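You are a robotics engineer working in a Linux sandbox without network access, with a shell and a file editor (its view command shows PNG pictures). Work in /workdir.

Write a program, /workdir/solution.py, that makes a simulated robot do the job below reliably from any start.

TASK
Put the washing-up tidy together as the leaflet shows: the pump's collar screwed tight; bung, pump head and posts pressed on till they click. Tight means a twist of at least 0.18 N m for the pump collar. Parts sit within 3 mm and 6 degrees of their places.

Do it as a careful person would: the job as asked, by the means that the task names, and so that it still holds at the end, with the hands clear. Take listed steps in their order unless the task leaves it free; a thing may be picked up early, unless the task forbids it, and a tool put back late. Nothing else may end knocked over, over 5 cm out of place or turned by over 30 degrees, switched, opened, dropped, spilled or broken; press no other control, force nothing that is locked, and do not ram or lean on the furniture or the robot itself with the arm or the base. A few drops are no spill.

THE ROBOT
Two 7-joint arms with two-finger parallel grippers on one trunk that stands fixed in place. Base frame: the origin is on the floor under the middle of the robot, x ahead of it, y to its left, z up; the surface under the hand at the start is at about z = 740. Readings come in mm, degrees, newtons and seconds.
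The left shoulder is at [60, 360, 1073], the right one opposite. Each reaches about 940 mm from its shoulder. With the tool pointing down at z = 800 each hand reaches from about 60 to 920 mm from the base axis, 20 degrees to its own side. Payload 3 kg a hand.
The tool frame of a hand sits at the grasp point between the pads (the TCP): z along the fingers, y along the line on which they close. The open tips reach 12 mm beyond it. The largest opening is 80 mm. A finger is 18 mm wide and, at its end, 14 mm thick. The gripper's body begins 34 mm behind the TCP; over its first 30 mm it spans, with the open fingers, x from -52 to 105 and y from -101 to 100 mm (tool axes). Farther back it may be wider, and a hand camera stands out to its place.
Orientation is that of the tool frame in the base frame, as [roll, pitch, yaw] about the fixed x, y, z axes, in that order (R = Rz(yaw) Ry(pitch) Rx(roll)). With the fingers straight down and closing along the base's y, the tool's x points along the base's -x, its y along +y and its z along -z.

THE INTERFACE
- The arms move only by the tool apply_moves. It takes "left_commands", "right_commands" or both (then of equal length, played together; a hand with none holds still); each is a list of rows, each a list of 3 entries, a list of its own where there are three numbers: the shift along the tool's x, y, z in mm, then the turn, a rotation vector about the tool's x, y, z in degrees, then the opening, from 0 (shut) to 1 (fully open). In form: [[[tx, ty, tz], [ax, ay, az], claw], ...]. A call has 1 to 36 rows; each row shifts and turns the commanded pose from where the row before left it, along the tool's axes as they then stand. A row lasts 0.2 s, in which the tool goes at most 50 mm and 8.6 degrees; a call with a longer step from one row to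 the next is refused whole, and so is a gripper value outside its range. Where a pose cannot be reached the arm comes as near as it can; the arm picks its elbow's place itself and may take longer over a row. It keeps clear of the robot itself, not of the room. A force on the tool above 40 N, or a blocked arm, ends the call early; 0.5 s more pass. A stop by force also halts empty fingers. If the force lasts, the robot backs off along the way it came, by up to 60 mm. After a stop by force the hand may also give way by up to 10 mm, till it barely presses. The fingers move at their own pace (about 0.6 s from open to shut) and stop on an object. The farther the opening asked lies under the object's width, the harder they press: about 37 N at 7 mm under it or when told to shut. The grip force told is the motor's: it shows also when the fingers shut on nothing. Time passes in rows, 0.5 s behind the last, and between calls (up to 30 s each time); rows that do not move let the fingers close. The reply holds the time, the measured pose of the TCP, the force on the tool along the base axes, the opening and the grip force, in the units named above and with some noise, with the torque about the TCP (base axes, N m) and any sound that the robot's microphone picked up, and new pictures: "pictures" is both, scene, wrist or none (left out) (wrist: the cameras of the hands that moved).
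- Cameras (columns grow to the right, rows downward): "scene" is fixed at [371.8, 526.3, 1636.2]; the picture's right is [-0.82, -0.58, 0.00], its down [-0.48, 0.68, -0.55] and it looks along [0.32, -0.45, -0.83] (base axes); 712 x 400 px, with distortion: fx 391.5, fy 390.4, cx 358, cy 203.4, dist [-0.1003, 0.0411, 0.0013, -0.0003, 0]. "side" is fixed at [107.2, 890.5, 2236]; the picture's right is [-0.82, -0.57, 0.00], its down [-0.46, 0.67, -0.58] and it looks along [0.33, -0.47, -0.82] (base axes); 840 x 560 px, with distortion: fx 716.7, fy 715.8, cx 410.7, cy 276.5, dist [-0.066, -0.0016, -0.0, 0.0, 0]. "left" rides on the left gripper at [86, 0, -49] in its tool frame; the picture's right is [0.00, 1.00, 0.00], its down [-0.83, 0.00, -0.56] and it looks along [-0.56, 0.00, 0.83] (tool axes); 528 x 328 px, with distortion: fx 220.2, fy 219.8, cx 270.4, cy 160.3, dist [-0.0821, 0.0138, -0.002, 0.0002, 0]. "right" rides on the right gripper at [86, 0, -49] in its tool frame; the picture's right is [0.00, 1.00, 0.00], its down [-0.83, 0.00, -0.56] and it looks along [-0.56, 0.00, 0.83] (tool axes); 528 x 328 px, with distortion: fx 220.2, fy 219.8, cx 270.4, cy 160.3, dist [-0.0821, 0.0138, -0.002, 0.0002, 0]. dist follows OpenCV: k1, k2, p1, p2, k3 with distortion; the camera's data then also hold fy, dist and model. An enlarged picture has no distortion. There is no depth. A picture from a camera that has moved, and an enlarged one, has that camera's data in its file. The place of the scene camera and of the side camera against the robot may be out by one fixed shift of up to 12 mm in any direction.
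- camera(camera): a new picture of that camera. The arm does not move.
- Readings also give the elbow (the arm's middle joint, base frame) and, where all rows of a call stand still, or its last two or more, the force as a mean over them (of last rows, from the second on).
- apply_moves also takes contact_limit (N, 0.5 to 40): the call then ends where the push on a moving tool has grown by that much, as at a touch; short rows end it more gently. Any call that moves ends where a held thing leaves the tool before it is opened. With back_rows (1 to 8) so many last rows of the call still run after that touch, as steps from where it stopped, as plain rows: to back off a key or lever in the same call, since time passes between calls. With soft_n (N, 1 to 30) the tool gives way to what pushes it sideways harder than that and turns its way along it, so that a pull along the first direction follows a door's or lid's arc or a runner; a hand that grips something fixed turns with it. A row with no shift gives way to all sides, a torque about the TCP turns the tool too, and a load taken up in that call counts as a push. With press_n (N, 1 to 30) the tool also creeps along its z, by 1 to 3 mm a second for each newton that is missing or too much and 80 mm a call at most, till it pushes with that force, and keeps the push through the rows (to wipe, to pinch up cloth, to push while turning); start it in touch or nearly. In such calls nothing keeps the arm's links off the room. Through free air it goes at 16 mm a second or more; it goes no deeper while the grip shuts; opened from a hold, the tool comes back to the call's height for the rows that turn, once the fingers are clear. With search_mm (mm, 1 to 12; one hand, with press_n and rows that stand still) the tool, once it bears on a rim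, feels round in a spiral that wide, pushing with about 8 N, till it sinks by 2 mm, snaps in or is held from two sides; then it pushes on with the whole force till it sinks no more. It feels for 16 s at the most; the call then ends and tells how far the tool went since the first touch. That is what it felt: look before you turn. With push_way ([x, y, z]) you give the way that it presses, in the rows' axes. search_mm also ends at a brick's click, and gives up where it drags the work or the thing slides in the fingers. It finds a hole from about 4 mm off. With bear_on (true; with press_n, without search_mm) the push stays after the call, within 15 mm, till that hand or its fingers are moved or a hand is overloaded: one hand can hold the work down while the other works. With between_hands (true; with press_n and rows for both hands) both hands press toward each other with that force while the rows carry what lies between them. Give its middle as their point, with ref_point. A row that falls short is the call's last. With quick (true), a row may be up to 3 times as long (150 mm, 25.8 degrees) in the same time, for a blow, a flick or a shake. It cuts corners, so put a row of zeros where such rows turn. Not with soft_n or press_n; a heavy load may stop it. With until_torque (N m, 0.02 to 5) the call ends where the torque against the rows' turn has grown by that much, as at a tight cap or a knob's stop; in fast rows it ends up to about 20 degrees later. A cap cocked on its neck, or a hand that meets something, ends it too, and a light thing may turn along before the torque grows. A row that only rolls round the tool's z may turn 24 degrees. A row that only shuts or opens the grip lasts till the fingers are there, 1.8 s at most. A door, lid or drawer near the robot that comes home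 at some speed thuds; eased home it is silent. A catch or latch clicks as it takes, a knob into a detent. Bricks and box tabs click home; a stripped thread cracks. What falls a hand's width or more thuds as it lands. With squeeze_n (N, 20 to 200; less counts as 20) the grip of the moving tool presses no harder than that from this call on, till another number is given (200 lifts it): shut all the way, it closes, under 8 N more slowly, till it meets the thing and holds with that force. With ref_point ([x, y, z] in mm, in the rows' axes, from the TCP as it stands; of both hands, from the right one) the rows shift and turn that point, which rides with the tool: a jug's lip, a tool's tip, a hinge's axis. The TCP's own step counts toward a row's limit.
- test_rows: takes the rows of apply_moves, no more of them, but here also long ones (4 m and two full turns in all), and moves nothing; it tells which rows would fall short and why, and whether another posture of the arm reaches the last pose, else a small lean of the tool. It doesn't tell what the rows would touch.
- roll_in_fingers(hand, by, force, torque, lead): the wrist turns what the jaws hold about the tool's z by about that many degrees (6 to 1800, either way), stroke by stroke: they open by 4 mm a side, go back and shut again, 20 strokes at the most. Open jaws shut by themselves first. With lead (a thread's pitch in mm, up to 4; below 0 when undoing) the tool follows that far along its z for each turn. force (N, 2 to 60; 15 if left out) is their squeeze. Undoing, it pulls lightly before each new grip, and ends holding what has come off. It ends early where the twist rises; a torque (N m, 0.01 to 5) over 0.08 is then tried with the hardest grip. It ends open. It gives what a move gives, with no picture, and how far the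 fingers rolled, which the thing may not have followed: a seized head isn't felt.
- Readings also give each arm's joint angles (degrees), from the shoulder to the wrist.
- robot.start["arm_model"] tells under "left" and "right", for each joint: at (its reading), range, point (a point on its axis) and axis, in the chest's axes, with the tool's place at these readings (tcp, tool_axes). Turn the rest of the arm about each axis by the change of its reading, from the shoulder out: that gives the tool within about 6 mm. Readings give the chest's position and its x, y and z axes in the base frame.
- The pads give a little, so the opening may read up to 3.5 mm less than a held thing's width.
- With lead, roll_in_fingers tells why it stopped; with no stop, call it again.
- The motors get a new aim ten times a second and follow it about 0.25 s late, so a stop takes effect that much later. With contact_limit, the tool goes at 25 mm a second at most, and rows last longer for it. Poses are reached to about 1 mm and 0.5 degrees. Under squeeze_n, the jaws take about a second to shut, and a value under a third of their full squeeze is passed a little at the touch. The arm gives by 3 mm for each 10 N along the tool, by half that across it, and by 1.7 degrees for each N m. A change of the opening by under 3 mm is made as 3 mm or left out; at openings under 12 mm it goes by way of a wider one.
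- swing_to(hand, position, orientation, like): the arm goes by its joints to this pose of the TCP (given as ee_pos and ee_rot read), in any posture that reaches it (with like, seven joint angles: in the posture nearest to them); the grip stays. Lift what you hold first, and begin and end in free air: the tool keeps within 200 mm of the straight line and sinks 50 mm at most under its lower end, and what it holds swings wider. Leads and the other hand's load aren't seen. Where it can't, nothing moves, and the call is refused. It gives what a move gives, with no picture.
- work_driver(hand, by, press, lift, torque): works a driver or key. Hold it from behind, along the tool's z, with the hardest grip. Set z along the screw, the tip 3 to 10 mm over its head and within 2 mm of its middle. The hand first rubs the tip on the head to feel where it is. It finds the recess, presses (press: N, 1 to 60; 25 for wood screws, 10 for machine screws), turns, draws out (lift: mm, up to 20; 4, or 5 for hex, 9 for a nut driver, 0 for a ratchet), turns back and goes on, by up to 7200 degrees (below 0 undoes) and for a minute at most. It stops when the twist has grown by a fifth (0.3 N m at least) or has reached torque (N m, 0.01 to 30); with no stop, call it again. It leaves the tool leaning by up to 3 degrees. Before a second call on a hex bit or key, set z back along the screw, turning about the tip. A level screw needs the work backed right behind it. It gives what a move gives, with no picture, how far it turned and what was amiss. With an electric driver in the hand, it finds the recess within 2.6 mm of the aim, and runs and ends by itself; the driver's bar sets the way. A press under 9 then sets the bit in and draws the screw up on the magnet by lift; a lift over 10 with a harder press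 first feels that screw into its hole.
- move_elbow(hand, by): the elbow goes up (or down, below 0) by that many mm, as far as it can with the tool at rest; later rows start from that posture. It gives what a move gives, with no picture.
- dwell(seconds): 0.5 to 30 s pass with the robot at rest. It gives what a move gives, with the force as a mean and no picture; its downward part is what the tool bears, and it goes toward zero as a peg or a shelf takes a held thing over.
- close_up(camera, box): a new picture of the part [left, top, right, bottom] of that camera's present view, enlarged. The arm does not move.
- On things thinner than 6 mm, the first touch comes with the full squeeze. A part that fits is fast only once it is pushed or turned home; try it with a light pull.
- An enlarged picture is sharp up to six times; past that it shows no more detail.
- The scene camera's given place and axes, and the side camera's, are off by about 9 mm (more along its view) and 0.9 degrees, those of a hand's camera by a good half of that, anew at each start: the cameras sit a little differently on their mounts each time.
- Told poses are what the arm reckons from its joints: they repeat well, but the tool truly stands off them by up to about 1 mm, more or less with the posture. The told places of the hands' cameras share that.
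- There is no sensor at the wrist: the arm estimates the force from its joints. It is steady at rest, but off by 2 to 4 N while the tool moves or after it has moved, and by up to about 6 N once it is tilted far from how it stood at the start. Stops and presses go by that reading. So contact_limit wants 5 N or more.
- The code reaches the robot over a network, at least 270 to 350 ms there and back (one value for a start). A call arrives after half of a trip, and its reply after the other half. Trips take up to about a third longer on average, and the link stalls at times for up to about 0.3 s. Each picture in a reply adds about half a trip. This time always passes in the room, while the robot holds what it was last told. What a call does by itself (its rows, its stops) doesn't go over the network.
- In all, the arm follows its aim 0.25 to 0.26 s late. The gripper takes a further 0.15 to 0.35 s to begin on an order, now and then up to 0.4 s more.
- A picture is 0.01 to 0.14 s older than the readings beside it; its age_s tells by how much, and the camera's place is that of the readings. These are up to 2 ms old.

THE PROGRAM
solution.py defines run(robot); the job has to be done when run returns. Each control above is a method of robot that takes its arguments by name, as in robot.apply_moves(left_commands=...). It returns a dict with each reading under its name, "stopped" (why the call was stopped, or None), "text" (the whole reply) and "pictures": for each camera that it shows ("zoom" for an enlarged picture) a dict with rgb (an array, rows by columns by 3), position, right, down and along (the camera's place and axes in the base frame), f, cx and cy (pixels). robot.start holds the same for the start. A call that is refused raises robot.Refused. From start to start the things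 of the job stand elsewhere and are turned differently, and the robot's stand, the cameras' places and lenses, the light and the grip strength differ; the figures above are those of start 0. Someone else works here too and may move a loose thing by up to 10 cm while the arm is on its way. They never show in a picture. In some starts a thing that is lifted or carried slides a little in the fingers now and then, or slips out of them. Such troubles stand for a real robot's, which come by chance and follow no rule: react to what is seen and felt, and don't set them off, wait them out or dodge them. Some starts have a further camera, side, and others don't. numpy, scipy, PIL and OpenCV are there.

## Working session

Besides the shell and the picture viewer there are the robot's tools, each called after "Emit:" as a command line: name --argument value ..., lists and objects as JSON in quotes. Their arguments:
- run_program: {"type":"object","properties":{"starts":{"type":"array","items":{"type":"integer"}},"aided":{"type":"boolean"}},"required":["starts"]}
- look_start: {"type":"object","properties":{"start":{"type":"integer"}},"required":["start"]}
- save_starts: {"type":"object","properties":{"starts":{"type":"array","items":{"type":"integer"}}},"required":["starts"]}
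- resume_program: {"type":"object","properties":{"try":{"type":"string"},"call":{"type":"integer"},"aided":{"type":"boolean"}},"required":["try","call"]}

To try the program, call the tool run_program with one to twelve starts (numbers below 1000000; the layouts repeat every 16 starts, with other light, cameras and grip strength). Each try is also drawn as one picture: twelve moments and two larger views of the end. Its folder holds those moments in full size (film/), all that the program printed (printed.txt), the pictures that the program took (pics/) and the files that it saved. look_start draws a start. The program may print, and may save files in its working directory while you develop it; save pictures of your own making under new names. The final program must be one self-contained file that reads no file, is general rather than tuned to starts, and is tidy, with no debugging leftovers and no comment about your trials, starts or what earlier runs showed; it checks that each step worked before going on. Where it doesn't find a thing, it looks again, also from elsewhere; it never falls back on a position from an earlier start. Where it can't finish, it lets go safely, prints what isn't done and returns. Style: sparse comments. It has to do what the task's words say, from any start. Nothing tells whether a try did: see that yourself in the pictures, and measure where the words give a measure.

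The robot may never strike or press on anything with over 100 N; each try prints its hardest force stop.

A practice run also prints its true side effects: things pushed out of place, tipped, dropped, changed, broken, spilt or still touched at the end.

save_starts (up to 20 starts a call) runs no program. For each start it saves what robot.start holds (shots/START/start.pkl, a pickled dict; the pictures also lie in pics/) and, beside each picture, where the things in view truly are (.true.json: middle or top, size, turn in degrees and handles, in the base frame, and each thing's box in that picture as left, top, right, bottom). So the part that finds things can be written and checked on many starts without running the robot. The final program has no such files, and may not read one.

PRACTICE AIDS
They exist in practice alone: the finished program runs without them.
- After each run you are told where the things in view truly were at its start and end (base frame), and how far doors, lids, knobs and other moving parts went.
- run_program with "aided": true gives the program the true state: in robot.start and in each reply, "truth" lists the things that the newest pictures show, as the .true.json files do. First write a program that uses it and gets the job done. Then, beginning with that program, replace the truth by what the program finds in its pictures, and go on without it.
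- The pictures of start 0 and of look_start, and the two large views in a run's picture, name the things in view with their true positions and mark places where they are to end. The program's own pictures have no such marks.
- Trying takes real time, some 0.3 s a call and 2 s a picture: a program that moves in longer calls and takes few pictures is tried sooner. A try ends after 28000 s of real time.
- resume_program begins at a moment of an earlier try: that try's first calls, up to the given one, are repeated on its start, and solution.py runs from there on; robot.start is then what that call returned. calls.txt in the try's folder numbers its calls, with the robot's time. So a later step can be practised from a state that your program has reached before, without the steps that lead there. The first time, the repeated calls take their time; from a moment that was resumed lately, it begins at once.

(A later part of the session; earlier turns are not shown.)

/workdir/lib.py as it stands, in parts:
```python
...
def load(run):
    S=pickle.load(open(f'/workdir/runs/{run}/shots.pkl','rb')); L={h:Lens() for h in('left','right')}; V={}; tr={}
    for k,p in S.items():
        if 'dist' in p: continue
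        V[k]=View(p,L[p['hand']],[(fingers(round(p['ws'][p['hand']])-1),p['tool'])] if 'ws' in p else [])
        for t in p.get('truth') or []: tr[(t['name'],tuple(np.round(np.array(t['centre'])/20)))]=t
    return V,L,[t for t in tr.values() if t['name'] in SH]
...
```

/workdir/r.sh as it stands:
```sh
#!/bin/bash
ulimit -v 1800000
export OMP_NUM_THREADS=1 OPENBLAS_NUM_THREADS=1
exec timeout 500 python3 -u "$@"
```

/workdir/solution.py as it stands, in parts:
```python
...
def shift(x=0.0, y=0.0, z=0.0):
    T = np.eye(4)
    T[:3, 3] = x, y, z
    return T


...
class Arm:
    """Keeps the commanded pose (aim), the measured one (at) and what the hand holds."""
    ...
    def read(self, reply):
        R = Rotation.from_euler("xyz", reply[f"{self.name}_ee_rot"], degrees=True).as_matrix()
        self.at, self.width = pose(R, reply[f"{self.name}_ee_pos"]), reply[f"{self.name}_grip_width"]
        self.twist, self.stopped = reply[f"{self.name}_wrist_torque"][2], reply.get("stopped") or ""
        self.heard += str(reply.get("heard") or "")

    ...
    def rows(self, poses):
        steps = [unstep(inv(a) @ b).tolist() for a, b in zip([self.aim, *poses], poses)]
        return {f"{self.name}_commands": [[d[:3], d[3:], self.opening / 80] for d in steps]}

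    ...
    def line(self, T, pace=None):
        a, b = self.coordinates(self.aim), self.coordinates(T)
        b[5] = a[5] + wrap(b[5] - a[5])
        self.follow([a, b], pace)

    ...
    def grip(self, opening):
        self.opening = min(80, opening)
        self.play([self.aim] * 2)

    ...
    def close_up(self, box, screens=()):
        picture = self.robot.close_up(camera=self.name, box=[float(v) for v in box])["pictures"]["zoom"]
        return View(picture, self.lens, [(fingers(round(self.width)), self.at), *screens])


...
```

View /workdir/runs/016_start16/film.png

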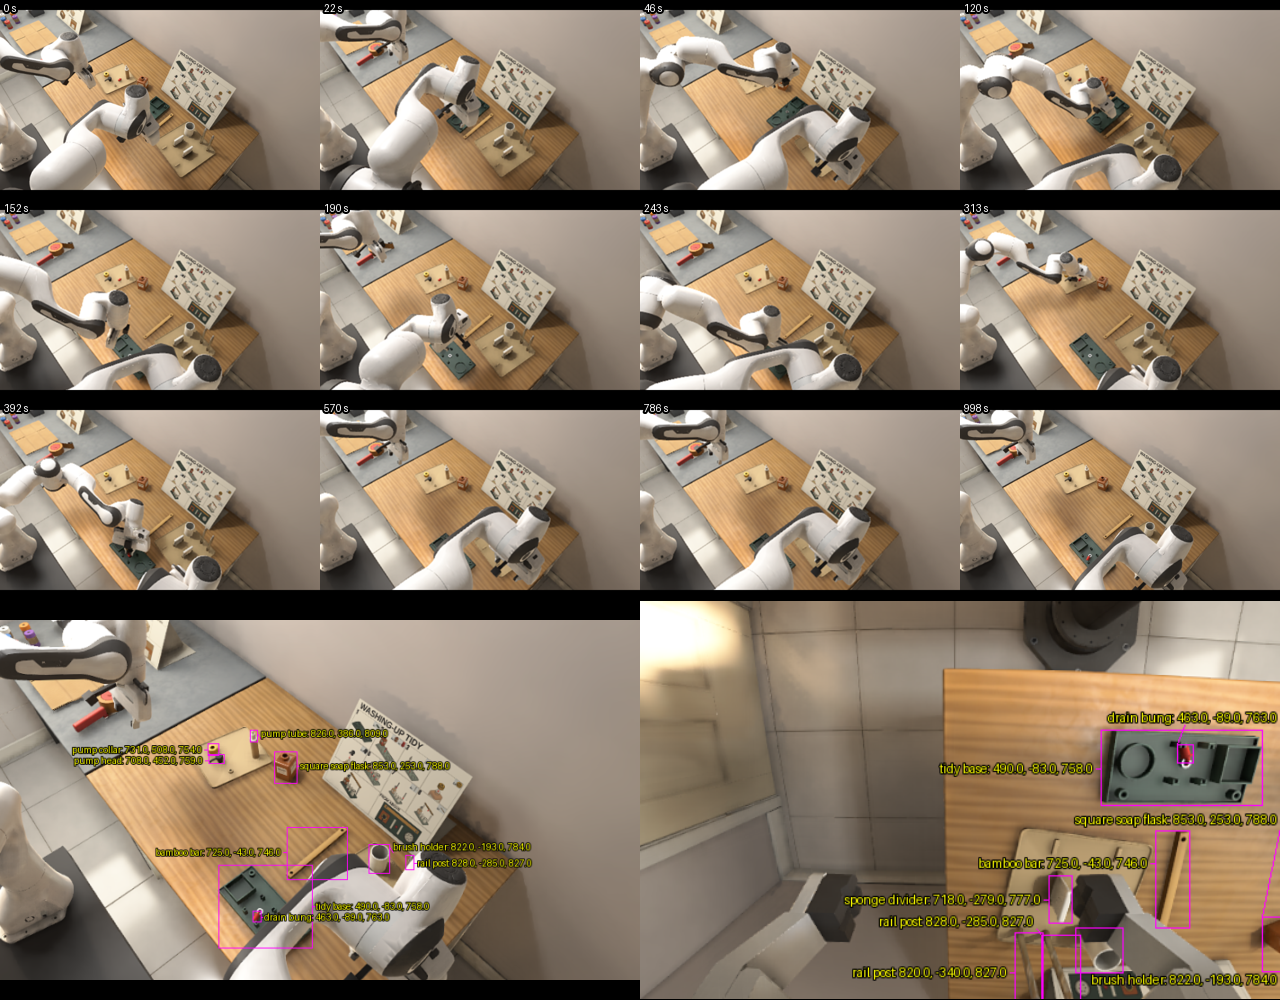

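```bash
cd /workdir && for s in 17 18 19; do echo == $s; awk '/fit_part 0/{p=1} /fit_part 1/{p=0} p' runs/016_start$s/log.txt | grep -v refit | cut -c1-190 | head -75; done
```

```text
== 17
 130  222 fit_part 0
 130  222   fetch bung
 130  222     fitting = (Move(4.1 left w27 <692.5 348.6 761.8 t7.9 y149.0> -> <473.6 273.9 750.1 t83.5 y150.0>) False)  [12s]
 130  222     pick bung<690.3 335.3 755.2 t82.8 y161.4> Move(4.1 left w27 <692.5 348.6 761.8 t7.9 y149.0> -> <473.6 273.9 750.1 t83.5 y150.0>)
 135  246       sight = True bung<689.6 335.8 755.2 t82.8 y157.6> truth-est [-0.5  0.3  0.4] tilt 96 dyaw 0.4 
 141  256       ~ apply 9 [692.6 348.4 761.1] F [-1.6, -0.4, 1.5] T 0.25 w 41.0   
 143  260     pick = None w 24.7 
 143  260     set_down left (<473.6 273.9 750.1 t83.5 y150.0>)
 143  260       bring left (<473.6 273.9 750.1 t83.5 y150.0>) 24
 145  265       bring = <473.6 273.9 750.1 t83.5 y148.3>  
 146  265       inspect = v50 bung<474.9 274.0 773.8 t83.7 y148.5> held [-0.  -0.1  0.1 -0.  -0.   0. ] m 0.61 truth-est [-0.3 -0.2  0.6] tilt 95 dyaw 2.5 
 148  271       ~ apply 6.5 [480.4 285.7 755.9] F [-1.2, 0.6, 0.4] T 0.03 w 24.7   stopped in row 9 (left hand): the force on the tool changed by as much
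 151  275       sight = True bung<473.4 274.7 750.0 t83.7 y149.6> truth-est [ 0.1  0.2 -0.5] tilt 96 dyaw 6.4 
 151  275 fit_part = False  [13s]
 151  275 fit_part 0
 151  275   fetch bung
 151  275     fitting = (Move(8.4 left w14 <486.2 296.7 757.1 t48.3 y-120.4> -> <559.2 69.0 756.5 t10.0 y-44.8>) True)  
 151  275     pick bung<473.4 274.7 750.0 t83.7 y149.6> Move(8.4 left w14 <486.2 296.7 757.1 t48.3 y-120.4> -> <559.2 69.0 756.5 t10.0 y-44.8>)
 154  282       sight = True bung<473.9 275.1 750.0 t83.7 y149.7> truth-est [-0.4 -0.2 -0.5] tilt 96 dyaw 6.3 
 160  291       ~ apply 9 [486.8 296.9 756.2] F [-0.5, -0.8, 1.5] T -0.17 w 27.7   
 162  295     pick = None w 12.6 
 162  295   fetch = left  
 162  295   insert left bung
 162  295     bring left (<559.2 69.0 756.5 t10.0 y134.9> <559.2 69.0 756.5 t10.0 y149.9> <559.2 69.0 756.5 t10.0 y164.9> <559.2 69.0 756.5 t10.0 y179.9>) 19.20
 165  305     bring = <559.2 69.0 756.5 t10.0 y-29.8>  
 166  305     inspect = v53 bung<558.7 68.1 774.8 t8.6 y-29.8> held [-0.2 -1.6 -0.7 -1.6 -0.   0. ] m 0.76 truth-est [0.7 0.8 0.4] tilt 10 dyaw -0.2 
 166  305     sight = True base<550.5 59.7 740.0 t0.0 y134.9> truth-est [ 0.5  0.3 -0.5] tilt 0 dyaw 0.1 
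 168  309     ~ apply 8 [563.3  72.1 791.3] F [-0.7, -0.8, 1.9] T -0.03 w 13.1   
 173  315     ~ apply 11 [562.6  71.9 785.7] F [-0.7, -1.2, 1.8] T -0.13 w 13.1   stopped in row 6 (left hand): the force on the tool changed by as much
 173  315   insert = False  
 176  319   sight = True bung<559.2 68.3 758.6 t10.0 y-29.8> truth-est [ 0.4 -0.1  0.7] tilt 10 dyaw -0.2 
 176  319 fit_part = False  
 176  319 fit_part 0
 176  319   fetch bung
 176  319     fitting = (Move(0.2 left w14 <558.1 64.3 782.2 t2.4 y60.2> -> <559.0 68.1 753.5 t0.0 y-30.1>) True)  
 176  319     pick bung<559.2 68.3 758.6 t10.0 y-29.8> Move(0.2 left w14 <558.1 64.3 782.2 t2.4 y60.2> -> <559.0 68.1 753.5 t0.0 y-30.1>)
 179  323       sight = True bung<559.4 68.8 758.9 t10.5 y-29.7> truth-est [ 0.2 -0.5  0.4] tilt 10 dyaw -0.3 
 185  332       ~ apply 9 [558.6  63.9 781.3] F [-0.5, -0.3, 0.5] T 0.14 w 27.0   
 187  336     pick = None w 13.4 
 187  336   fetch = left  
 187  336   insert left bung
 187  336     bring left (<559.0 68.1 753.5 t0.0 y134.9>) 19.20
 189  340     bring = <559.0 68.1 753.5 t0.0 y-30.1>  
 190  340     inspect = v56 bung<558.8 68.1 772.4 t0.1 y-30.2> held [-0.3  0.   0.1  0.   0.1  0. ] m 0.71 truth-est [ 0.2 -0.1 -0.4] tilt 1 dyaw 0.2 
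 190  340     sight = True base<550.8 60.0 740.0 t0.0 y135.0> truth-est [ 0.2 -0.  -0.5] tilt 0 dyaw 0.0 
 192  344     ~ apply 8 [559.   67.6 787. ] F [-0.9, -1.4, 1.4] T 0.12 w 13.4   
 197  350     ~ apply 11 [559.6  68.3 783.2] F [-0.9, -1.9, 3.5] T -0.13 w 13.4   stopped in row 6 (left hand): the force on the tool changed by as much
 199  352     inspect = v57 bung<559.2 68.6 762.6 t0.1 y-30.2> held [-0.3  0.2 -0.1  0.   0.1 -0. ] m 0.65 truth-est [-0.2 -0.5  0.4] tilt 1 dyaw 0.2 
 199  352     sight = True base<550.6 59.9 740.0 t0.0 y135.0> truth-est [ 0.4  0.1 -0.5] tilt 0 dyaw 0.0 
 201  354     ~ apply 8 [559.3  68.2 787.2] F [-1.3, -1.9, 1.2] T 0.0 w 13.4   
 206  361     ~ apply 11 [559.7  68.3 783.2] F [-1.3, -0.4, 3.4] T 0.06 w 13.4   stopped in row 7 (left hand): the force on the tool changed by as much
 213  370     ~ apply 11 [559.7  68.3 783.3] F [-2.5, 0.1, 2.7] T 0.09 w 13.4   stopped in row 6 (left hand): the force on the tool changed by as much
 220  380     ~ apply 11 [559.7  68.2 781.8] F [-1.3, -1.7, 2.4] T 0.15 w 13.4   stopped in row 7 (left hand): the force on the tool changed by as much
 220  380   insert = True  
 220  380   press left 6 28
 221  383     ~ apply 28 [559.6  68.1 777.4] F [-7.9, 1.4, 24.3] T 0.08 w 13.4 snap  
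 222  384   press = True  
 224  388   secure 0
 225  388     height = 0.39 bung<558.9 68.5 753.9 t0.0 y-30.3> m 0.69 truth-est [ 0.1 -0.5  0.2] tilt 0 dyaw 0.3 
 225  388 fit_part = True  
== 18
 116  197 fit_part 0
 116  197   fetch bung
 116  197     fitting = (Move(7.2 left w20 <626.5 454.2 762.1 t22.4 y110.4> -> <437.1 -30.0 750.1 t83.5 y90.0>) False)  [7s]
 116  197     pick bung<628.0 441.4 755.1 t83.1 y-174.7> Move(7.2 left w20 <626.5 454.2 762.1 t22.4 y110.4> -> <437.1 -30.0 750.1 t83.5 y90.0>)
 121  216       sight = True bung<629.6 441.4 755.1 t83.1 y-172.0> truth-est [ 0.2 -0.1  0.4] tilt 96 dyaw -4.0 
 127  226       ~ apply 9 [627.6 454.7 762.6] F [-1.8, 1.8, 3.8] T 0.44 w 33.6   
 129  230     pick = None w 15.6 
 129  230     set_down left (<437.1 -30.0 750.1 t83.5 y90.0>)
 129  230       bring left (<437.1 -30.0 750.1 t83.5 y90.0>) 24
 132  240       bring = <437.1 -30.0 750.1 t83.5 y90.0>  
 133  240       inspect = v46 bung<437.9 -29.5 773.9 t83.6 y90.3> held [ 0. -0.  0. -0.  0.  0.] m 0.19 truth-est [0.3 0.4 1.5] tilt 94 dyaw -0.3 
 135  245       ~ apply 6.5 [451.1 -29.2 756.2] F [0.2, 0.3, 2.0] T 0.21 w 15.6   stopped in row 10 (left hand): the force on the tool changed by as muc
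 138  249       sight = True bung<439.2 -29.1 750.0 t83.6 y97.2> truth-est [-0.9 -0.5 -0.6] tilt 96 dyaw 5.8 
 138  249 fit_part = False  [8s]
 138  249 fit_part 0
 138  249   fetch bung
 138  249     fitting = (Move(13.2 left w14 <464.4 -25.9 757.1 t48.4 y-172.8> -> <553.0 111.6 756.5 t10.0 y-60.0>) True)  
 138  249     pick bung<439.2 -29.1 750.0 t83.6 y97.2> Move(13.2 left w14 <464.4 -25.9 757.1 t48.4 y-172.8> -> <553.0 111.6 756.5 t10.0 y-60.0>)
 141  259       sight = True bung<439.0 -28.9 750.0 t83.6 y97.5> truth-est [-0.7 -0.8 -0.6] tilt 96 dyaw 5.5 
 147  268       ~ apply 9 [464.1 -25.6 757. ] F [1.9, 0.8, 1.7] T 0.21 w 29.7   
 149  273     pick = None w 12.9 
 149  273   fetch = left  
 149  273   insert left bung
 149  273     bring left (<553.0 111.6 756.5 t10.0 y165.0> <553.0 111.6 756.5 t10.0 y-180.0> <553.0 111.6 756.5 t10.0 y-165.0> <553.0 111.6 756.5 t10.0 y-150.0>) 19.20
 152  285     bring = <553.0 111.6 756.5 t10.0 y-60.0>  
 153  285     inspect = v49 bung<553.6 111.1 774.5 t10.0 y-59.8> held [ 0.3 -0.1 -0.6 -0.  -0.2  0. ] m 0.78 truth-est [-0.7 -0.  -0.2] tilt 10 dyaw -4.2 
 153  285     sight = True base<548.8 99.7 740.0 t0.0 y165.0> truth-est [ 0.2  0.3 -0.5] tilt 0 dyaw -0.0 
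 155  289     ~ apply 8 [556.8 114.2 790.1] F [0.2, -0.2, 2.0] T 0.41 w 13.3   
 160  296     ~ apply 11 [556.6 114.7 784.1] F [1.1, 0.3, 3.1] T 0.37 w 13.3   stopped in row 7 (left hand): the force on the tool changed by as much
 160  296   insert = False  
 163  300   sight = True bung<551.7 111.7 758.8 t13.5 y-59.9> truth-est [-0.9 -0.4 -0.4] tilt 19 dyaw -5.1 
 163  300 fit_part = False  [3s]
 163  300 fit_part 0
 163  300   fetch bung
 163  300     fitting = (Move(0.4 left w14 <546.6 109.4 782.1 t8.5 y166.0> -> <551.9 111.3 753.5 t0.0 y-135.0>) True)  
 163  300     pick bung<551.7 111.7 758.8 t13.5 y-59.9> Move(0.4 left w14 <546.6 109.4 782.1 t8.5 y166.0> -> <551.9 111.3 753.5 t0.0 y-135.0>)
 166  308       sight = True bung<551.9 111.1 758.7 t15.2 y-59.9> truth-est [-0.8  0.3 -0.2] tilt 19 dyaw -5.1 
 172  317       ~ apply 9 [546.1 108.3 781.3] F [-0.9, -0.6, -0.2] T -0.03 w 27.4   
 174  321     pick = None w 13.6 
 174  321   fetch = left  
 174  321   insert left bung
 174  321     bring left (<551.9 111.3 753.5 t0.0 y165.0>) 19.20
 176  327     bring = <551.9 111.3 753.5 t0.0 y-135.0>  
 177  327     inspect = v52 bung<552.1 111.6 773.1 t0.1 y-135.0> held [ 0.1  0.2  0.1  0.  -0.  -0. ] m 0.58 truth-est [-0.1 -0.6 -0.1] tilt 3 dyaw -7.0 
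 177  327     sight = True base<549.7 99.9 740.0 t0.0 y165.1> truth-est [-0.7  0.1 -0.5] tilt 0 dyaw -0.1 
 179  330     ~ apply 8 [553.  111.2 788.4] F [0.2, -0.2, 0.8] T 0.07 w 13.6   
 184  337     ~ apply 11 [552.8 111.6 783.9] F [-0.9, -0.6, 1.4] T 0.24 w 13.6   stopped in row 6 (left hand): the force on the tool changed by as much
 186  338     inspect = v53 bung<553.0 111.2 763.3 t0.1 y-135.0> held [ 0.2  0.2 -0.   0.  -0.  -0. ] m 0.70 truth-est [ 0.  -0.2  0.8] tilt 3 dyaw -7.0 
 186  338     sight = True base<549.7 99.7 740.0 t0.0 y164.9> truth-est [-0.7  0.3 -0.5] tilt 0 dyaw 0.1 
 188  342     ~ apply 8 [553.  110.8 787.8] F [0.2, 0.0, -0.5] T 0.06 w 13.6   
 193  348     ~ apply 11 [552.7 111.5 786.4] F [-0.7, -0.3, 0.5] T 0.21 w 13.6   stopped in row 3 (left hand): the force on the tool changed by as much
 200  356     ~ apply 11 [553.2 110.5 784.8] F [-1.4, 0.6, 2.7] T 0.04 w 13.6   stopped in row 6 (left hand): the force on the tool changed by as much
 207  365     ~ apply 11 [553.3 111.4 784.4] F [-1.1, 0.5, 3.3] T 0.22 w 13.6   stopped in row 6 (left hand): the force on the tool changed by as much
 214  375     ~ apply 11 [552.9 111.3 784.2] F [-0.2, 0.3, 1.9] T 0.09 w 13.6   stopped in row 7 (left hand): the force on the tool changed by as much
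 221  384     ~ apply 11 [553.5 109.5 783.8] F [-0.2, 1.2, 0.7] T 0.21 w 13.6   stopped in row 7 (left hand): the force on the tool changed by as much
 223  386     inspect = v54 bung<553.3 111.2 763.8 t1.9 y-135.0> held [-0.3 -0.7  0.2 -1.1  1.2 -0. ] m 0.63 truth-est [-0.3  0.2  0.3] tilt 2 dyaw 5.0 
 223  386     sight = True base<549.4 99.9 740.0 t0.0 y164.9> truth-est [-0.4  0.1 -0.5] tilt 0 dyaw 0.1 
 225  389     ~ apply 8 [553.1 110.6 788.6] F [-1.5, 1.2, -0.2] T -0.02 w 13.3   
 230  395     ~ apply 11 [554.6 110.3 785.8] F [0.1, -0.2, -0.4] T 0.08 w 13.6   stopped in row 3 (left hand): the force on the tool changed by as much
 237  404     ~ apply 11 [553.5 112.  783.2] F [-1.3, 0.5, 2.0] T 0.09 w 13.6   stopped in row 7 (left hand): the force on the tool changed by as much
 237  404   insert = True  
 237  404   press left 6 28
 238  407     ~ apply 28 [553.5 110.7 777.3] F [-10.3, 4.0, 24.1] T 0.29 w 13.6 snap  
 239  408   press = True  
 241  412   secure 0
 242  412     height = 0.45 bung<552.9 111.5 754.0 t0.0 y-135.1> m 0.75 truth-est [-0.9 -0.5  0.1] tilt 0 dyaw 3.1 
 242  412 fit_part = True  [3s]
== 19
 135  228 fit_part 0
 135  228   fetch bung
 135  228     fitting = (Move(2.5 left w27 <749.4 245.0 761.0 t7.8 y134.3> -> <513.9 218.6 750.1 t83.5 y118.3>) False)  [12s]
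 135  228     pick bung<742.5 233.4 755.0 t84.2 y131.0> Move(2.5 left w27 <749.4 245.0 761.0 t7.8 y134.3> -> <513.9 218.6 750.1 t83.5 y118.3>)
 140  252       sight = True bung<742.4 233.4 755.0 t84.2 y130.7> truth-est [0.8 0.2 0.3] tilt 96 dyaw 0.3 
 146  262       ~ apply 9 [748.9 244.9 760.7] F [0.4, -0.4, 0.8] T 0.12 w 41.0   
 148  266     pick = None w 24.4 
 148  266     set_down left (<513.9 218.6 750.1 t83.5 y118.3>)
 148  266       bring left (<513.9 218.6 750.1 t83.5 y118.3>) 24
 150  272       bring = <513.9 218.6 750.1 t83.5 y118.3>  
 151  272       inspect = v50 bung<514.1 218.2 773.5 t83.4 y118.3> held [-0.3 -0.6  0.4  0.   0.2  0. ] m 0.81 truth-est [0.8 0.3 1. ] tilt 98 dyaw -1.3 
 153  277       ~ apply 6.5 [524.1 227.  756.1] F [-0.2, 1.3, 1.3] T 0.03 w 24.2   stopped in row 8 (left hand): the force on the tool changed by as much
 156  281       sight = True bung<513.8 218.1 750.0 t83.3 y120.6> truth-est [ 0.2  0.3 -0.5] tilt 96 dyaw 5.4 
 156  281 fit_part = False  [13s]
 156  281 fit_part 0
 156  281   fetch bung
 156  281     fitting = (Move(9.1 left w14 <535.7 231.1 757.0 t48.7 y-149.4> -> <502.1 0.1 756.5 t10.0 y-74.8>) True)  
 156  281     pick bung<513.8 218.1 750.0 t83.3 y120.6> Move(9.1 left w14 <535.7 231.1 757.0 t48.7 y-149.4> -> <502.1 0.1 756.5 t10.0 y-74.8>)
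 159  288       sight = True bung<514.4 217.7 750.0 t83.3 y120.3> truth-est [-0.5  0.8 -0.5] tilt 96 dyaw 5.7 
 165  298       ~ apply 9 [536.3 230.8 758. ] F [-0.5, 2.0, 0.6] T 0.25 w 28.1   
 167  302     pick = None w 12.5 
 167  302   fetch = left  
 167  302   insert left bung
 167  302     bring left (<502.1 0.1 756.5 t10.0 y90.2> <502.1 0.1 756.5 t10.0 y105.2> <502.1 0.1 756.5 t10.0 y120.2> <502.1 0.1 756.5 t10.0 y135.2>) 19.20
 170  313     bring = <502.1 0.1 756.5 t10.0 y-44.8>  
 171  313     inspect = v53 bung<501.7 0.1 774.7 t10.1 y-45.1> held [ 0.3 -0.1 -1.2  0.  -0.1 -0. ] m 0.73 truth-est [0.9 0.5 0.6] tilt 9 dyaw -4.9 
 171  313     sight = True base<489.4 0.1 740.0 t0.0 y90.0> truth-est [ 1.6 -0.1 -0.5] tilt 0 dyaw -0.0 
 173  316     ~ apply 8 [505.1   4.7 790.8] F [-0.9, 1.2, 0.0] T 0.26 w 13.2   
 178  323     ~ apply 11 [505.5   4.6 787.1] F [-0.3, 1.2, 3.5] T 0.03 w 13.2   stopped in row 6 (left hand): the force on the tool changed by as much
 180  324     inspect = v54 bung<501.2 0.1 762.9 t10.2 y-45.0> held [ 0.2 -0.  -1.   0.  -0.2 -0. ] m 0.72 truth-est [1.4 0.5 0.4] tilt 9 dyaw -5.0 
 180  324     sight = True base<489.8 0.1 740.0 t0.0 y90.0> truth-est [ 1.2 -0.1 -0.5] tilt 0 dyaw -0.0 
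 182  328     ~ apply 8 [505.5   4.5 790.1] F [1.6, 0.7, -0.6] T 0.01 w 13.2   
 187  334     ~ apply 11 [505.5   4.2 786.6] F [-0.6, 1.4, 3.2] T 0.04 w 13.2   stopped in row 7 (left hand): the force on the tool changed by as much
 194  344     ~ apply 11 [506.4   4.5 786.8] F [-0.4, 1.6, 2.1] T 0.19 w 13.2   stopped in row 6 (left hand): the force on the tool changed by as much
 201  353     ~ apply 11 [506.4   5.3 787.1] F [-1.2, 2.0, 3.0] T 0.27 w 13.2   stopped in row 5 (left hand): the force on the tool changed by as much
 208  362     ~ apply 11 [505.4   4.4 785.8] F [0.2, 1.2, 0.6] T 0.19 w 13.2   stopped in row 7 (left hand): the force on the tool changed by as much
 208  362   insert = False  
 211  366   sight = True bung<501.4 -0.2 758.8 t9.9 y-45.2> truth-est [1.4 0.5 0.4] tilt 11 dyaw -2.8 
 211  366 fit_part = False  [3s]
 211  366 fit_part 0
 211  366   fetch bung
 211  366     fitting = (Move(0.4 right w14 <498.1 -2.6 782.5 t3.8 y-164.7> -> <501.8 0.1 753.5 t0.0 y30.0>) True)  
 211  366     pick bung<501.4 -0.2 758.8 t9.9 y-45.2> Move(0.4 right w14 <498.1 -2.6 782.5 t3.8 y-164.7> -> <501.8 0.1 753.5 t0.0 y30.0>)
 216  379       sight = True bung<502.1 -0.2 758.8 t10.3 y-45.2> truth-est [0.8 0.6 0.5] tilt 11 dyaw -2.8 
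 222  388       ~ apply 9 [498.7  -2.2 782.6] F [-2.0, -1.1, 0.5] T 0.33 w 28.1   
 224  392     pick = None w 13.4 
 224  392   fetch = right  
 224  392   insert right bung
 224  392     bring right (<501.8 0.1 753.5 t0.0 y90.0>) 19.20
 226  396     bring = <501.8 0.1 753.5 t0.0 y-45.0>  
 227  396     inspect = v57 bung<502.2 0.2 772.8 t0.3 y-45.0> held [ 0.3  0.2  0.4 -0.  -0.  -0. ] m 0.81 truth-est [-0.1 -0.2  1.2] tilt 2 dyaw -3.0 
 227  396     sight = True base<489.9 -0.3 740.0 t0.0 y90.2> truth-est [ 1.1  0.3 -0.5] tilt 0 dyaw -0.2 
 229  400     ~ apply 8 [501.9  -0.6 788.1] F [1.1, -0.5, 0.3] T 0.12 w 13.4   
 234  406     ~ apply 11 [501.6   0.3 783.8] F [-0.5, -0.2, 2.8] T 0.28 w 13.4   stopped in row 7 (right hand): the force on the tool changed by as muc
 236  408     inspect = v58 bung<502.0 0.1 762.5 t0.6 y-44.6> held [ 0.5  0.4  0.5  0.1  0.  -0. ] m 0.77 truth-est [0.1 0.  0.5] tilt 2 dyaw -3.4 
 236  408     sight = True base<490.0 -0.3 740.0 t0.0 y90.1> truth-est [ 1.   0.3 -0.5] tilt 0 dyaw -0.1 
 238  411     ~ apply 8 [501.5  -0.  788.1] F [0.1, 0.0, -0.7] T 0.22 w 13.4   
 243  418     ~ apply 11 [501.5   0.3 783.5] F [-0.2, -1.0, 3.2] T 0.2 w 13.4   stopped in row 6 (right hand): the force on the tool changed by as muc
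 250  427     ~ apply 11 [503.    0.4 784.1] F [-1.9, -1.4, 2.8] T 0.22 w 13.6   stopped in row 5 (right hand): the force on the tool passed its limit 
 257  436     ~ apply 11 [501.5   0.4 783.1] F [-1.4, -1.3, 2.8] T 0.21 w 13.6   stopped in row 7 (right hand): the force on the tool changed by as muc
 257  436   insert = True  
 257  436   press right 6 28
 258  440     ~ apply 28 [502.5   0.4 777.3] F [-5.5, -7.4, 23.0] T 0.34 w 13.4 snap  
 259  441   press = True  
 261  445   secure 0
 262  445     height = 0.95 bung<502.0 -0.1 754.4 t0.0 y-44.7> m 0.73 truth-est [-0.   0.1 -0.4] tilt 0 dyaw -2.3 
 262  445 fit_part = True  [3s]
```

```bash
cd /workdir && cat > t.py <<'E'
import pickle
s=pickle.load(open('shots/0/start.pkl','rb'))
for h in ('left','right'):
    m=s['arm_model'][h]
    for k,v in m.items(): print(h,k,v)
E
./r.sh t.py; ls
```

```text
left at [4.89, -26.03, 6.07, 145.37, 3.06, 60.55, 8.87]
left range [[-164.0, 164.0], [-99.0, 99.0], [-164.0, 164.0], [6.0, 174.0], [-164.0, 164.0], [-33.0, 179.0], [-209.0, 119.0]]
left point [[60.0, 360.0, 0.0], [60.0, 360.0, 0.0], [-78.2, 371.8, 283.9], [-5.5, 356.8, 319.9], [364.3, 294.8, 203.0], [364.3, 294.8, 203.0], [451.3, 281.3, 96.0]]
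left axis [[0.0, 0.0, -1.0], [0.0852, 0.9964, 0.0], [0.4373, -0.0374, -0.8985], [0.1794, 0.9827, 0.0464], [-0.8606, 0.1339, 0.4914], [0.1538, 0.9881, -0.0001], [-0.0003, 0.0001, 1.0]]
left slides [False, False, False, False, False, False, False]
left tcp [451.3, 281.3, -4.0]
left tool_axes [[-1.0, -0.0004, -0.0003], [-0.0004, 1.0, -0.0001], [0.0003, -0.0001, -1.0]]
right at [5.36, 4.8, 3.5, 120.97, -0.35, 54.25, 9.06]
right range [[-164.0, 164.0], [-99.0, 99.0], [-164.0, 164.0], [6.0, 174.0], [-164.0, 164.0], [-33.0, 179.0], [-209.0, 119.0]]
right point [[60.0, -360.0, 0.0], [60.0, -360.0, 0.0], [86.4, -357.5, 314.9], [167.6, -344.8, 308.0], [523.0, -288.7, 150.5], [523.0, -288.7, 150.5], [609.9, -274.8, 43.5]]
right axis [[0.0, 0.0, 1.0], [-0.0934, 0.9956, 0.0], [0.0834, 0.0078, 0.9965], [-0.1539, 0.9881, 0.0051], [0.8013, 0.1278, -0.5845], [-0.1574, 0.9875, 0.0001], [-0.0002, 0.0001, -1.0]]
right slides [False, False, False, False, False, False, False]
right tcp [609.8, -274.8, -56.5]
right tool_axes [[-1.0, 0.0, 0.0002], [0.0, 1.0, 0.0001], [-0.0002, 0.0001, -1.0]]
build.sh
debug.py
dev.py
dry.py
e1.py
e2.py
e3.py
e4.py
ed.py
explore2.py
explore_lib.py
lib.py
m1.py
m2.py
m3.py
m4.py
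m5.py
m6.py
m7.py
m8.py
mont.py
o1
o2
par_base.pkl
par_base2.pkl
par_base3_18.6.pkl
par_base3_19.3.pkl
par_base3_20.5.pkl
pf.py
pics
pl.py
r.sh
runs
shots
solution.py
src
start0
sv.py
t.py
t1.py
t10.py
t11.py
t12.py
t13.py
t14.py
t15.py
t2.py
t3.py
t4.py
t5.py
t6.py
t7.py
t8.py
t9.py
topmap.py
tt.py
tt2.py
v
```

```bash
cd /workdir && sed -n 170,176p runs/016_start17/calls.txt | cut -c1-200; sed -n 217,221p runs/016_start16/calls.txt | cut -c1-200; cat > x.py <<'E'

def run(robot):
    np.set_printoptions(suppress=True, precision=1)
    arm = Arm(robot, "left"); arm.opening = 0
    def tr(r):
        for t in r.get("truth") or []:
            if "bung" in t["name"] or "base" in t["name"]: print("   ", t["name"], t["centre"], t["tilt"], t["yaw"])
    print(arm.at[:3, 3], arm.width)
    for f in (15, 22, 30):
        r = robot.apply_moves(**arm.rows([shift(z=-1.2 * (k + 1)) @ arm.aim for k in range(12)]), contact_limit=f, pictures="wrist")
        arm.read(r); arm.aim = arm.at
        print(f, arm.at[:3, 3], r["left_ee_rot"], r["left_force"], r["left_wrist_torque"], r["left_grip_width"], r.get("heard"), r["stopped"]); tr(r)
        if r.get("heard"): break
    arm.grip(27)
    arm.line(arm.aim @ shift(z=-40), 10)
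    r = robot.close_up(camera="left", box=[160, 100, 380, 260]); tr(r)
E
cat src/[a-z]_*.py x.py > solution.py
```

```text
170 311.1 s apply_moves
171 312.2 s apply_moves
172 313.2 s apply_moves
173 315.1 s apply_moves
174 316.8 s apply_moves
175 319.1 s apply_moves
176 319.4 s close_up
217 394.7 s apply_moves
218 395.7 s apply_moves
219 397.9 s apply_moves
220 399.6 s apply_moves
221 401.8 s apply_moves
```

Emit:
resume_program --try "016_start17" --call 173 --aided true

```text
start 17: the program ran to its end; ended at 326 s after 5 calls; force stops 0; side effects: none; picture: runs/017_start17/film.png
truly, at the start (base frame, mm): tidy base middle [710.0, 35.0, 758.0], turned 81.0 degrees; square soap flask middle [937.0, 161.0, 788.0], turned -164.0 degrees; pump tube middle [770.0, 352.0, 809.0], turned -94.0 degrees; sponge divider middle [684.0, -230.0, 777.0], turned -82.0 degrees; sponge divider middle [696.0, -309.0, 777.0], turned -82.0 degrees; brush holder middle [771.0, -197.0, 784.0], turned -82.0 degrees; bamboo bar middle [496.0, -129.0, 751.0], turned -30.0 degrees; pump collar middle [674.0, 470.0, 754.0], turned -94.0 degrees; pump head middle [645.0, 373.0, 759.0], turned -180.0 degrees; drain bung middle [694.0, 348.0, 754.0], turned 68.0 degrees; rail post middle [803.0, -284.0, 827.0], turned -82.0 degrees; rail post middle [811.0, -338.0, 827.0], turned -82.0 degrees; rail insert middle [705.0, -267.0, 749.0], turned -82.0 degrees; pump insert middle [699.0, 408.0, 785.0], turned -94.0 degrees
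truly, at the end (base frame, mm): tidy base middle [550.0, 60.0, 758.0], turned 135.0 degrees; square soap flask middle [937.0, 161.0, 788.0], turned -164.0 degrees; pump tube middle [770.0, 352.0, 809.0], turned -94.0 degrees; sponge divider middle [684.0, -230.0, 777.0], turned -82.0 degrees; sponge divider middle [696.0, -309.0, 777.0], turned -82.0 degrees; brush holder middle [771.0, -197.0, 784.0], turned -82.0 degrees; bamboo bar middle [496.0, -129.0, 751.0], turned -30.0 degrees; pump collar middle [674.0, 470.0, 754.0], turned -94.0 degrees; pump head middle [645.0, 373.0, 759.0], turned -180.0 degrees; drain bung middle [559.0, 67.0, 768.0], turned 75.0 degrees; rail post middle [803.0, -284.0, 827.0], turned -82.0 degrees; rail post middle [811.0, -338.0, 827.0], turned -82.0 degrees; pump insert middle [699.0, 408.0, 785.0], turned -94.0 degrees; rail insert middle [705.0, -267.0, 749.0], turned -82.0 degrees; tidy leaflet middle [965.0, -125.0, 873.0], turned -90.0 degrees
[562.8  71.9 785.7] 13.1
15 [562.9  72.1 784.6] [-177.2, 37.0, 61.9] [-1.4, -0.6, 3.8] [0.23, -0.03, -0.02] 13.1 None stopped in row 8 (left hand): the force on the tool changed by as much as was asked; the commanded pose now lies on the row's line, as far along as the tool got
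    tidy base [551.0, 60.0, 758.0] 0 135.0
    drain bung [559.0, 66.0, 770.0] 10 75.0
22 [563.8  73.4 781.8] [-177.0, 36.8, 62.1] [0.5, 0.8, 1.7] [0.34, -0.11, -0.1] 13.1 snap stopped in row 11 (left hand): the force on the tool changed by as much as was asked; the commanded pose now lies on the row's line, as far along as the tool got
    tidy base [551.0, 60.0, 758.0] 0 135.0
    drain bung [559.0, 67.0, 768.0] 7 75.0
    tidy base [550.0, 60.0, 758.0] 0 135.0
    drain bung [559.0, 67.0, 768.0] 6 75.0
```

Emit:
resume_program --try "016_start16" --call 219 --aided true

```text
start 16: the program crashed; ended at 409 s after 4 calls; force stops 0; side effects: none; picture: runs/018_start16/film.png
truly, at the start (base frame, mm): tidy base middle [735.0, 61.0, 758.0], turned -176.0 degrees; square soap flask middle [853.0, 253.0, 788.0], turned -67.0 degrees; pump tube middle [826.0, 386.0, 809.0], turned -100.0 degrees; sponge divider middle [730.0, -200.0, 777.0], turned -98.0 degrees; sponge divider middle [718.0, -279.0, 777.0], turned -98.0 degrees; brush holder middle [822.0, -193.0, 784.0], turned -98.0 degrees; bamboo bar middle [725.0, -43.0, 746.0], turned 2.0 degrees; pump collar middle [731.0, 508.0, 754.0], turned 165.0 degrees; pump head middle [708.0, 452.0, 759.0], turned -100.0 degrees; drain bung middle [772.0, 405.0, 754.0], turned -176.0 degrees; rail post middle [828.0, -285.0, 827.0], turned -98.0 degrees; rail post middle [820.0, -340.0, 827.0], turned -98.0 degrees; rail insert middle [739.0, -242.0, 749.0], turned -98.0 degrees; pump insert middle [761.0, 448.0, 785.0], turned -100.0 degrees
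truly, at the end (base frame, mm): tidy base middle [490.0, -82.0, 758.0], turned -90.0 degrees; square soap flask middle [853.0, 253.0, 788.0], turned -67.0 degrees; pump tube middle [826.0, 386.0, 809.0], turned -100.0 degrees; sponge divider middle [730.0, -200.0, 777.0], turned -98.0 degrees; sponge divider middle [718.0, -279.0, 777.0], turned -98.0 degrees; brush holder middle [822.0, -193.0, 784.0], turned -98.0 degrees; bamboo bar middle [725.0, -43.0, 746.0], turned 2.0 degrees; pump collar middle [731.0, 508.0, 754.0], turned 165.0 degrees; pump head middle [708.0, 452.0, 759.0], turned -100.0 degrees; drain bung middle [478.0, -82.0, 767.0], turned 15.0 degrees; rail post middle [828.0, -285.0, 827.0], turned -98.0 degrees; rail post middle [820.0, -340.0, 827.0], turned -98.0 degrees; rail insert middle [739.0, -242.0, 749.0], turned -98.0 degrees
[482.3 -78.2 785.4] 13.1
15 [482.2 -78.1 783. ] [176.4, 38.3, 27.3] [-1.0, 1.4, 2.4] [-0.28, -0.07, 0.02] 13.1 None stopped in row 9 (left hand): the force on the tool changed by as much as was asked; the commanded pose now lies on the row's line, as far along as the tool got
    tidy base [490.0, -83.0, 758.0] 0 -90.0
    drain bung [476.0, -83.0, 770.0] 11 15.0
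22 [485.6 -77.2 779.2] [176.2, 38.3, 27.4] [1.3, 3.9, 22.2] [-0.38, 0.24, -0.07] 13.1 snap None
    tidy base [490.0, -83.0, 758.0] 0 -90.0
    drain bung [478.0, -83.0, 767.0] 3 15.0
Traceback (most recent call last):
  File "solution.py", line 1899, in run
    arm.line(arm.aim @ shift(z=-40), 10)
    ~~~~~~~~^^^^^^^^^^^^^^^^^^^^^^^^^^^^
  File "solution.py", line 1099, in line
    self.follow([a, b], pace)
    ~~~~~~~~~~~^^^^^^^^^^^^^^
  File "solution.py", line 1094, in follow
    raise Trouble(f"the {self.name} arm fell short of its aim")
<run_path>.Trouble: the left arm fell short of its aim
```

```bash
cd /workdir && cat > x.py <<'E'

def run(robot):
    s = robot.start
    for h in ("left", "right"):
        print(h, s[h + "_ee_pos"], s[h + "_ee_rot"], s[h + "_joint angles"], s[h + "_elbow"], s[h+"_force"], s[h+"_grip_width"])
    print(s["text"][:1500])
E
cat x.py > solution.py
```

```text
(no output)
```

Emit:
resume_program --try "016_start16" --call 219

```text
start 16: the program ran to its end; ended at 398 s after 0 calls; force stops 0; side effects: sc plug is still touched; picture: runs/019_start16/film.png
truly, at the start (base frame, mm): tidy base middle [735.0, 61.0, 758.0], turned -176.0 degrees; square soap flask middle [853.0, 253.0, 788.0], turned -67.0 degrees; pump tube middle [826.0, 386.0, 809.0], turned -100.0 degrees; sponge divider middle [730.0, -200.0, 777.0], turned -98.0 degrees; sponge divider middle [718.0, -279.0, 777.0], turned -98.0 degrees; brush holder middle [822.0, -193.0, 784.0], turned -98.0 degrees; bamboo bar middle [725.0, -43.0, 746.0], turned 2.0 degrees; pump collar middle [731.0, 508.0, 754.0], turned 165.0 degrees; pump head middle [708.0, 452.0, 759.0], turned -100.0 degrees; drain bung middle [772.0, 405.0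, 754.0], turned -176.0 degrees; rail post middle [828.0, -285.0, 827.0], turned -98.0 degrees; rail post middle [820.0, -340.0, 827.0], turned -98.0 degrees; rail insert middle [739.0, -242.0, 749.0], turned -98.0 degrees; pump insert middle [761.0, 448.0, 785.0], turned -100.0 degrees
truly, at the end (base frame, mm): tidy base middle [490.0, -83.0, 758.0], turned -90.0 degrees; square soap flask middle [853.0, 253.0, 788.0], turned -67.0 degrees; pump tube middle [826.0, 386.0, 809.0], turned -100.0 degrees; sponge divider middle [730.0, -200.0, 777.0], turned -98.0 degrees; sponge divider middle [718.0, -279.0, 777.0], turned -98.0 degrees; brush holder middle [822.0, -193.0, 784.0], turned -98.0 degrees; bamboo bar middle [725.0, -43.0, 746.0], turned 2.0 degrees; pump collar middle [731.0, 508.0, 754.0], turned 165.0 degrees; pump head middle [708.0, 452.0, 759.0], turned -100.0 degrees; drain bung middle [476.0, -83.0, 772.0], turned 15.0 degrees; rail post middle [828.0, -285.0, 827.0], turned -98.0 degrees; rail post middle [820.0, -340.0, 827.0], turned -98.0 degrees; rail insert middle [739.0, -242.0, 749.0], turned -98.0 degrees
left [482.3, -78.2, 785.4] [176.5, 38.0, 27.4] [158.3, -86.6, -108.2, 99.4, -49.1, 63.1, -90.6] [383.1, 404.0, 1066.0] [-0.4, 1.7, 1.0] 13.1
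right [469.0, -479.9, 1099.7] [-180.0, 0.3, 179.8] [-130.2, 43.6, 124.8, 135.6, -35.8, 75.7, 13.7] [-7.1, -544.0, 1334.0] [1.6, 0.6, 1.4] 79.9
clock: 397.9
left_ee_pos: [482.3, -78.2, 785.4]
left_ee_rot: [176.5, 38.0, 27.4]
left_force: [-0.4, 1.7, 1.0]
left_wrist_torque: [-0.24, 0.03, 0.02]
left_grip_width: 13.1
left_gripper_force: 31.2
left_joint angles: [158.3, -86.6, -108.2, 99.4, -49.1, 63.1, -90.6]
left_elbow: [383.1, 404.0, 1066.0]
right_ee_pos: [469.0, -479.9, 1099.7]
right_ee_rot: [-180.0, 0.3, 179.8]
right_force: [1.6, 0.6, 1.4]
right_wrist_torque: [-0.09, 0.02, -0.01]
right_grip_width: 79.9
right_gripper_force: 0.1
right_joint angles: [-130.2, 43.6, 124.8, 135.6, -35.8, 75.7, 13.7]
right_elbow: [-7.1, -544.0, 1334.0]
left joints allow a turn about the tool's z of: [120.0, -210.0]
chest position: [0.0, 0.1, 1072.9]
chest axes: [[1.0, 0.0, 0.0], [0.0, 1.0, 0.0], [0.0, 0.0, 1.0]]
stopped in row 7 (left hand): the force on the tool changed by as much as was asked; the commanded pose now lies on the row's line, as far along as the tool got
```

Emit:
resume_program --try "016_start16" --call 73

```text
start 16: the program ran to its end; ended at 135 s after 0 calls; force stops 0; side effects: none; picture: runs/020_start16/film.png
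truly, at the start (base frame, mm): tidy base middle [735.0, 61.0, 758.0], turned -176.0 degrees; square soap flask middle [853.0, 253.0, 788.0], turned -67.0 degrees; pump tube middle [826.0, 386.0, 809.0], turned -100.0 degrees; sponge divider middle [730.0, -200.0, 777.0], turned -98.0 degrees; sponge divider middle [718.0, -279.0, 777.0], turned -98.0 degrees; brush holder middle [822.0, -193.0, 784.0], turned -98.0 degrees; bamboo bar middle [725.0, -43.0, 746.0], turned 2.0 degrees; pump collar middle [731.0, 508.0, 754.0], turned 165.0 degrees; pump head middle [708.0, 452.0, 759.0], turned -100.0 degrees; drain bung middle [772.0, 405.0, 754.0], turned -176.0 degrees; rail post middle [828.0, -285.0, 827.0], turned -98.0 degrees; rail post middle [820.0, -340.0, 827.0], turned -98.0 degrees; rail insert middle [739.0, -242.0, 749.0], turned -98.0 degrees; pump insert middle [761.0, 448.0, 785.0], turned -100.0 degrees
truly, at the end (base frame, mm): tidy base middle [490.0, -82.0, 758.0], turned -90.0 degrees; square soap flask middle [853.0, 253.0, 788.0], turned -67.0 degrees; pump tube middle [826.0, 386.0, 809.0], turned -100.0 degrees; sponge divider middle [730.0, -200.0, 777.0], turned -98.0 degrees; sponge divider middle [718.0, -279.0, 777.0], turned -98.0 degrees; brush holder middle [822.0, -193.0, 784.0], turned -98.0 degrees; bamboo bar middle [725.0, -43.0, 746.0], turned 2.0 degrees; pump collar middle [731.0, 508.0, 754.0], turned 165.0 degrees; pump head middle [708.0, 452.0, 759.0], turned -100.0 degrees; drain bung middle [772.0, 405.0, 754.0], turned -176.0 degrees; rail post middle [828.0, -285.0, 827.0], turned -98.0 degrees; rail post middle [820.0, -340.0, 827.0], turned -98.0 degrees; rail insert middle [739.0, -242.0, 749.0], turned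 -98.0 degrees
left [478.6, -106.6, 802.1] [-180.0, -9.5, 90.0] [61.4, 39.7, -13.0, 102.8, 3.3, 45.7, -41.8] [203.1, 138.0, 1265.0] [-0.2, 0.2, 0.5] 69.1
right [470.0, -479.5, 1100.1] [179.8, 0.1, 179.9] [-28.2, -22.6, 10.8, 137.5, 4.8, 64.9, -20.1] [25.9, -324.0, 1396.0] [0.5, 0.4, 0.5] 79.9
clock: 135.0
left_ee_pos: [478.6, -106.6, 802.1]
left_ee_rot: [-180.0, -9.5, 90.0]
left_force: [-0.2, 0.2, 0.5]
left_wrist_torque: [-0.07, 0.0, 0.03]
left_grip_width: 69.1
left_gripper_force: 0.1
left_joint angles: [61.4, 39.7, -13.0, 102.8, 3.3, 45.7, -41.8]
left_elbow: [203.1, 138.0, 1265.0]
right_ee_pos: [470.0, -479.5, 1100.1]
right_ee_rot: [179.8, 0.1, 179.9]
right_force: [0.5, 0.4, 0.5]
right_wrist_torque: [0.05, 0.0, 0.04]
right_grip_width: 79.9
right_gripper_force: 0.1
right_joint angles: [-28.2, -22.6, 10.8, 137.5, 4.8, 64.9, -20.1]
right_elbow: [25.9, -324.0, 1396.0]
left joints allow a turn about the tool's z of: [200.0, -190.0]
chest position: [-0.1, 0.2, 1072.9]
chest axes: [[1.0, 0.0, 0.0001], [0.0, 1.0, -0.0001], [-0.0001, 0.0001, 1.0]]
```

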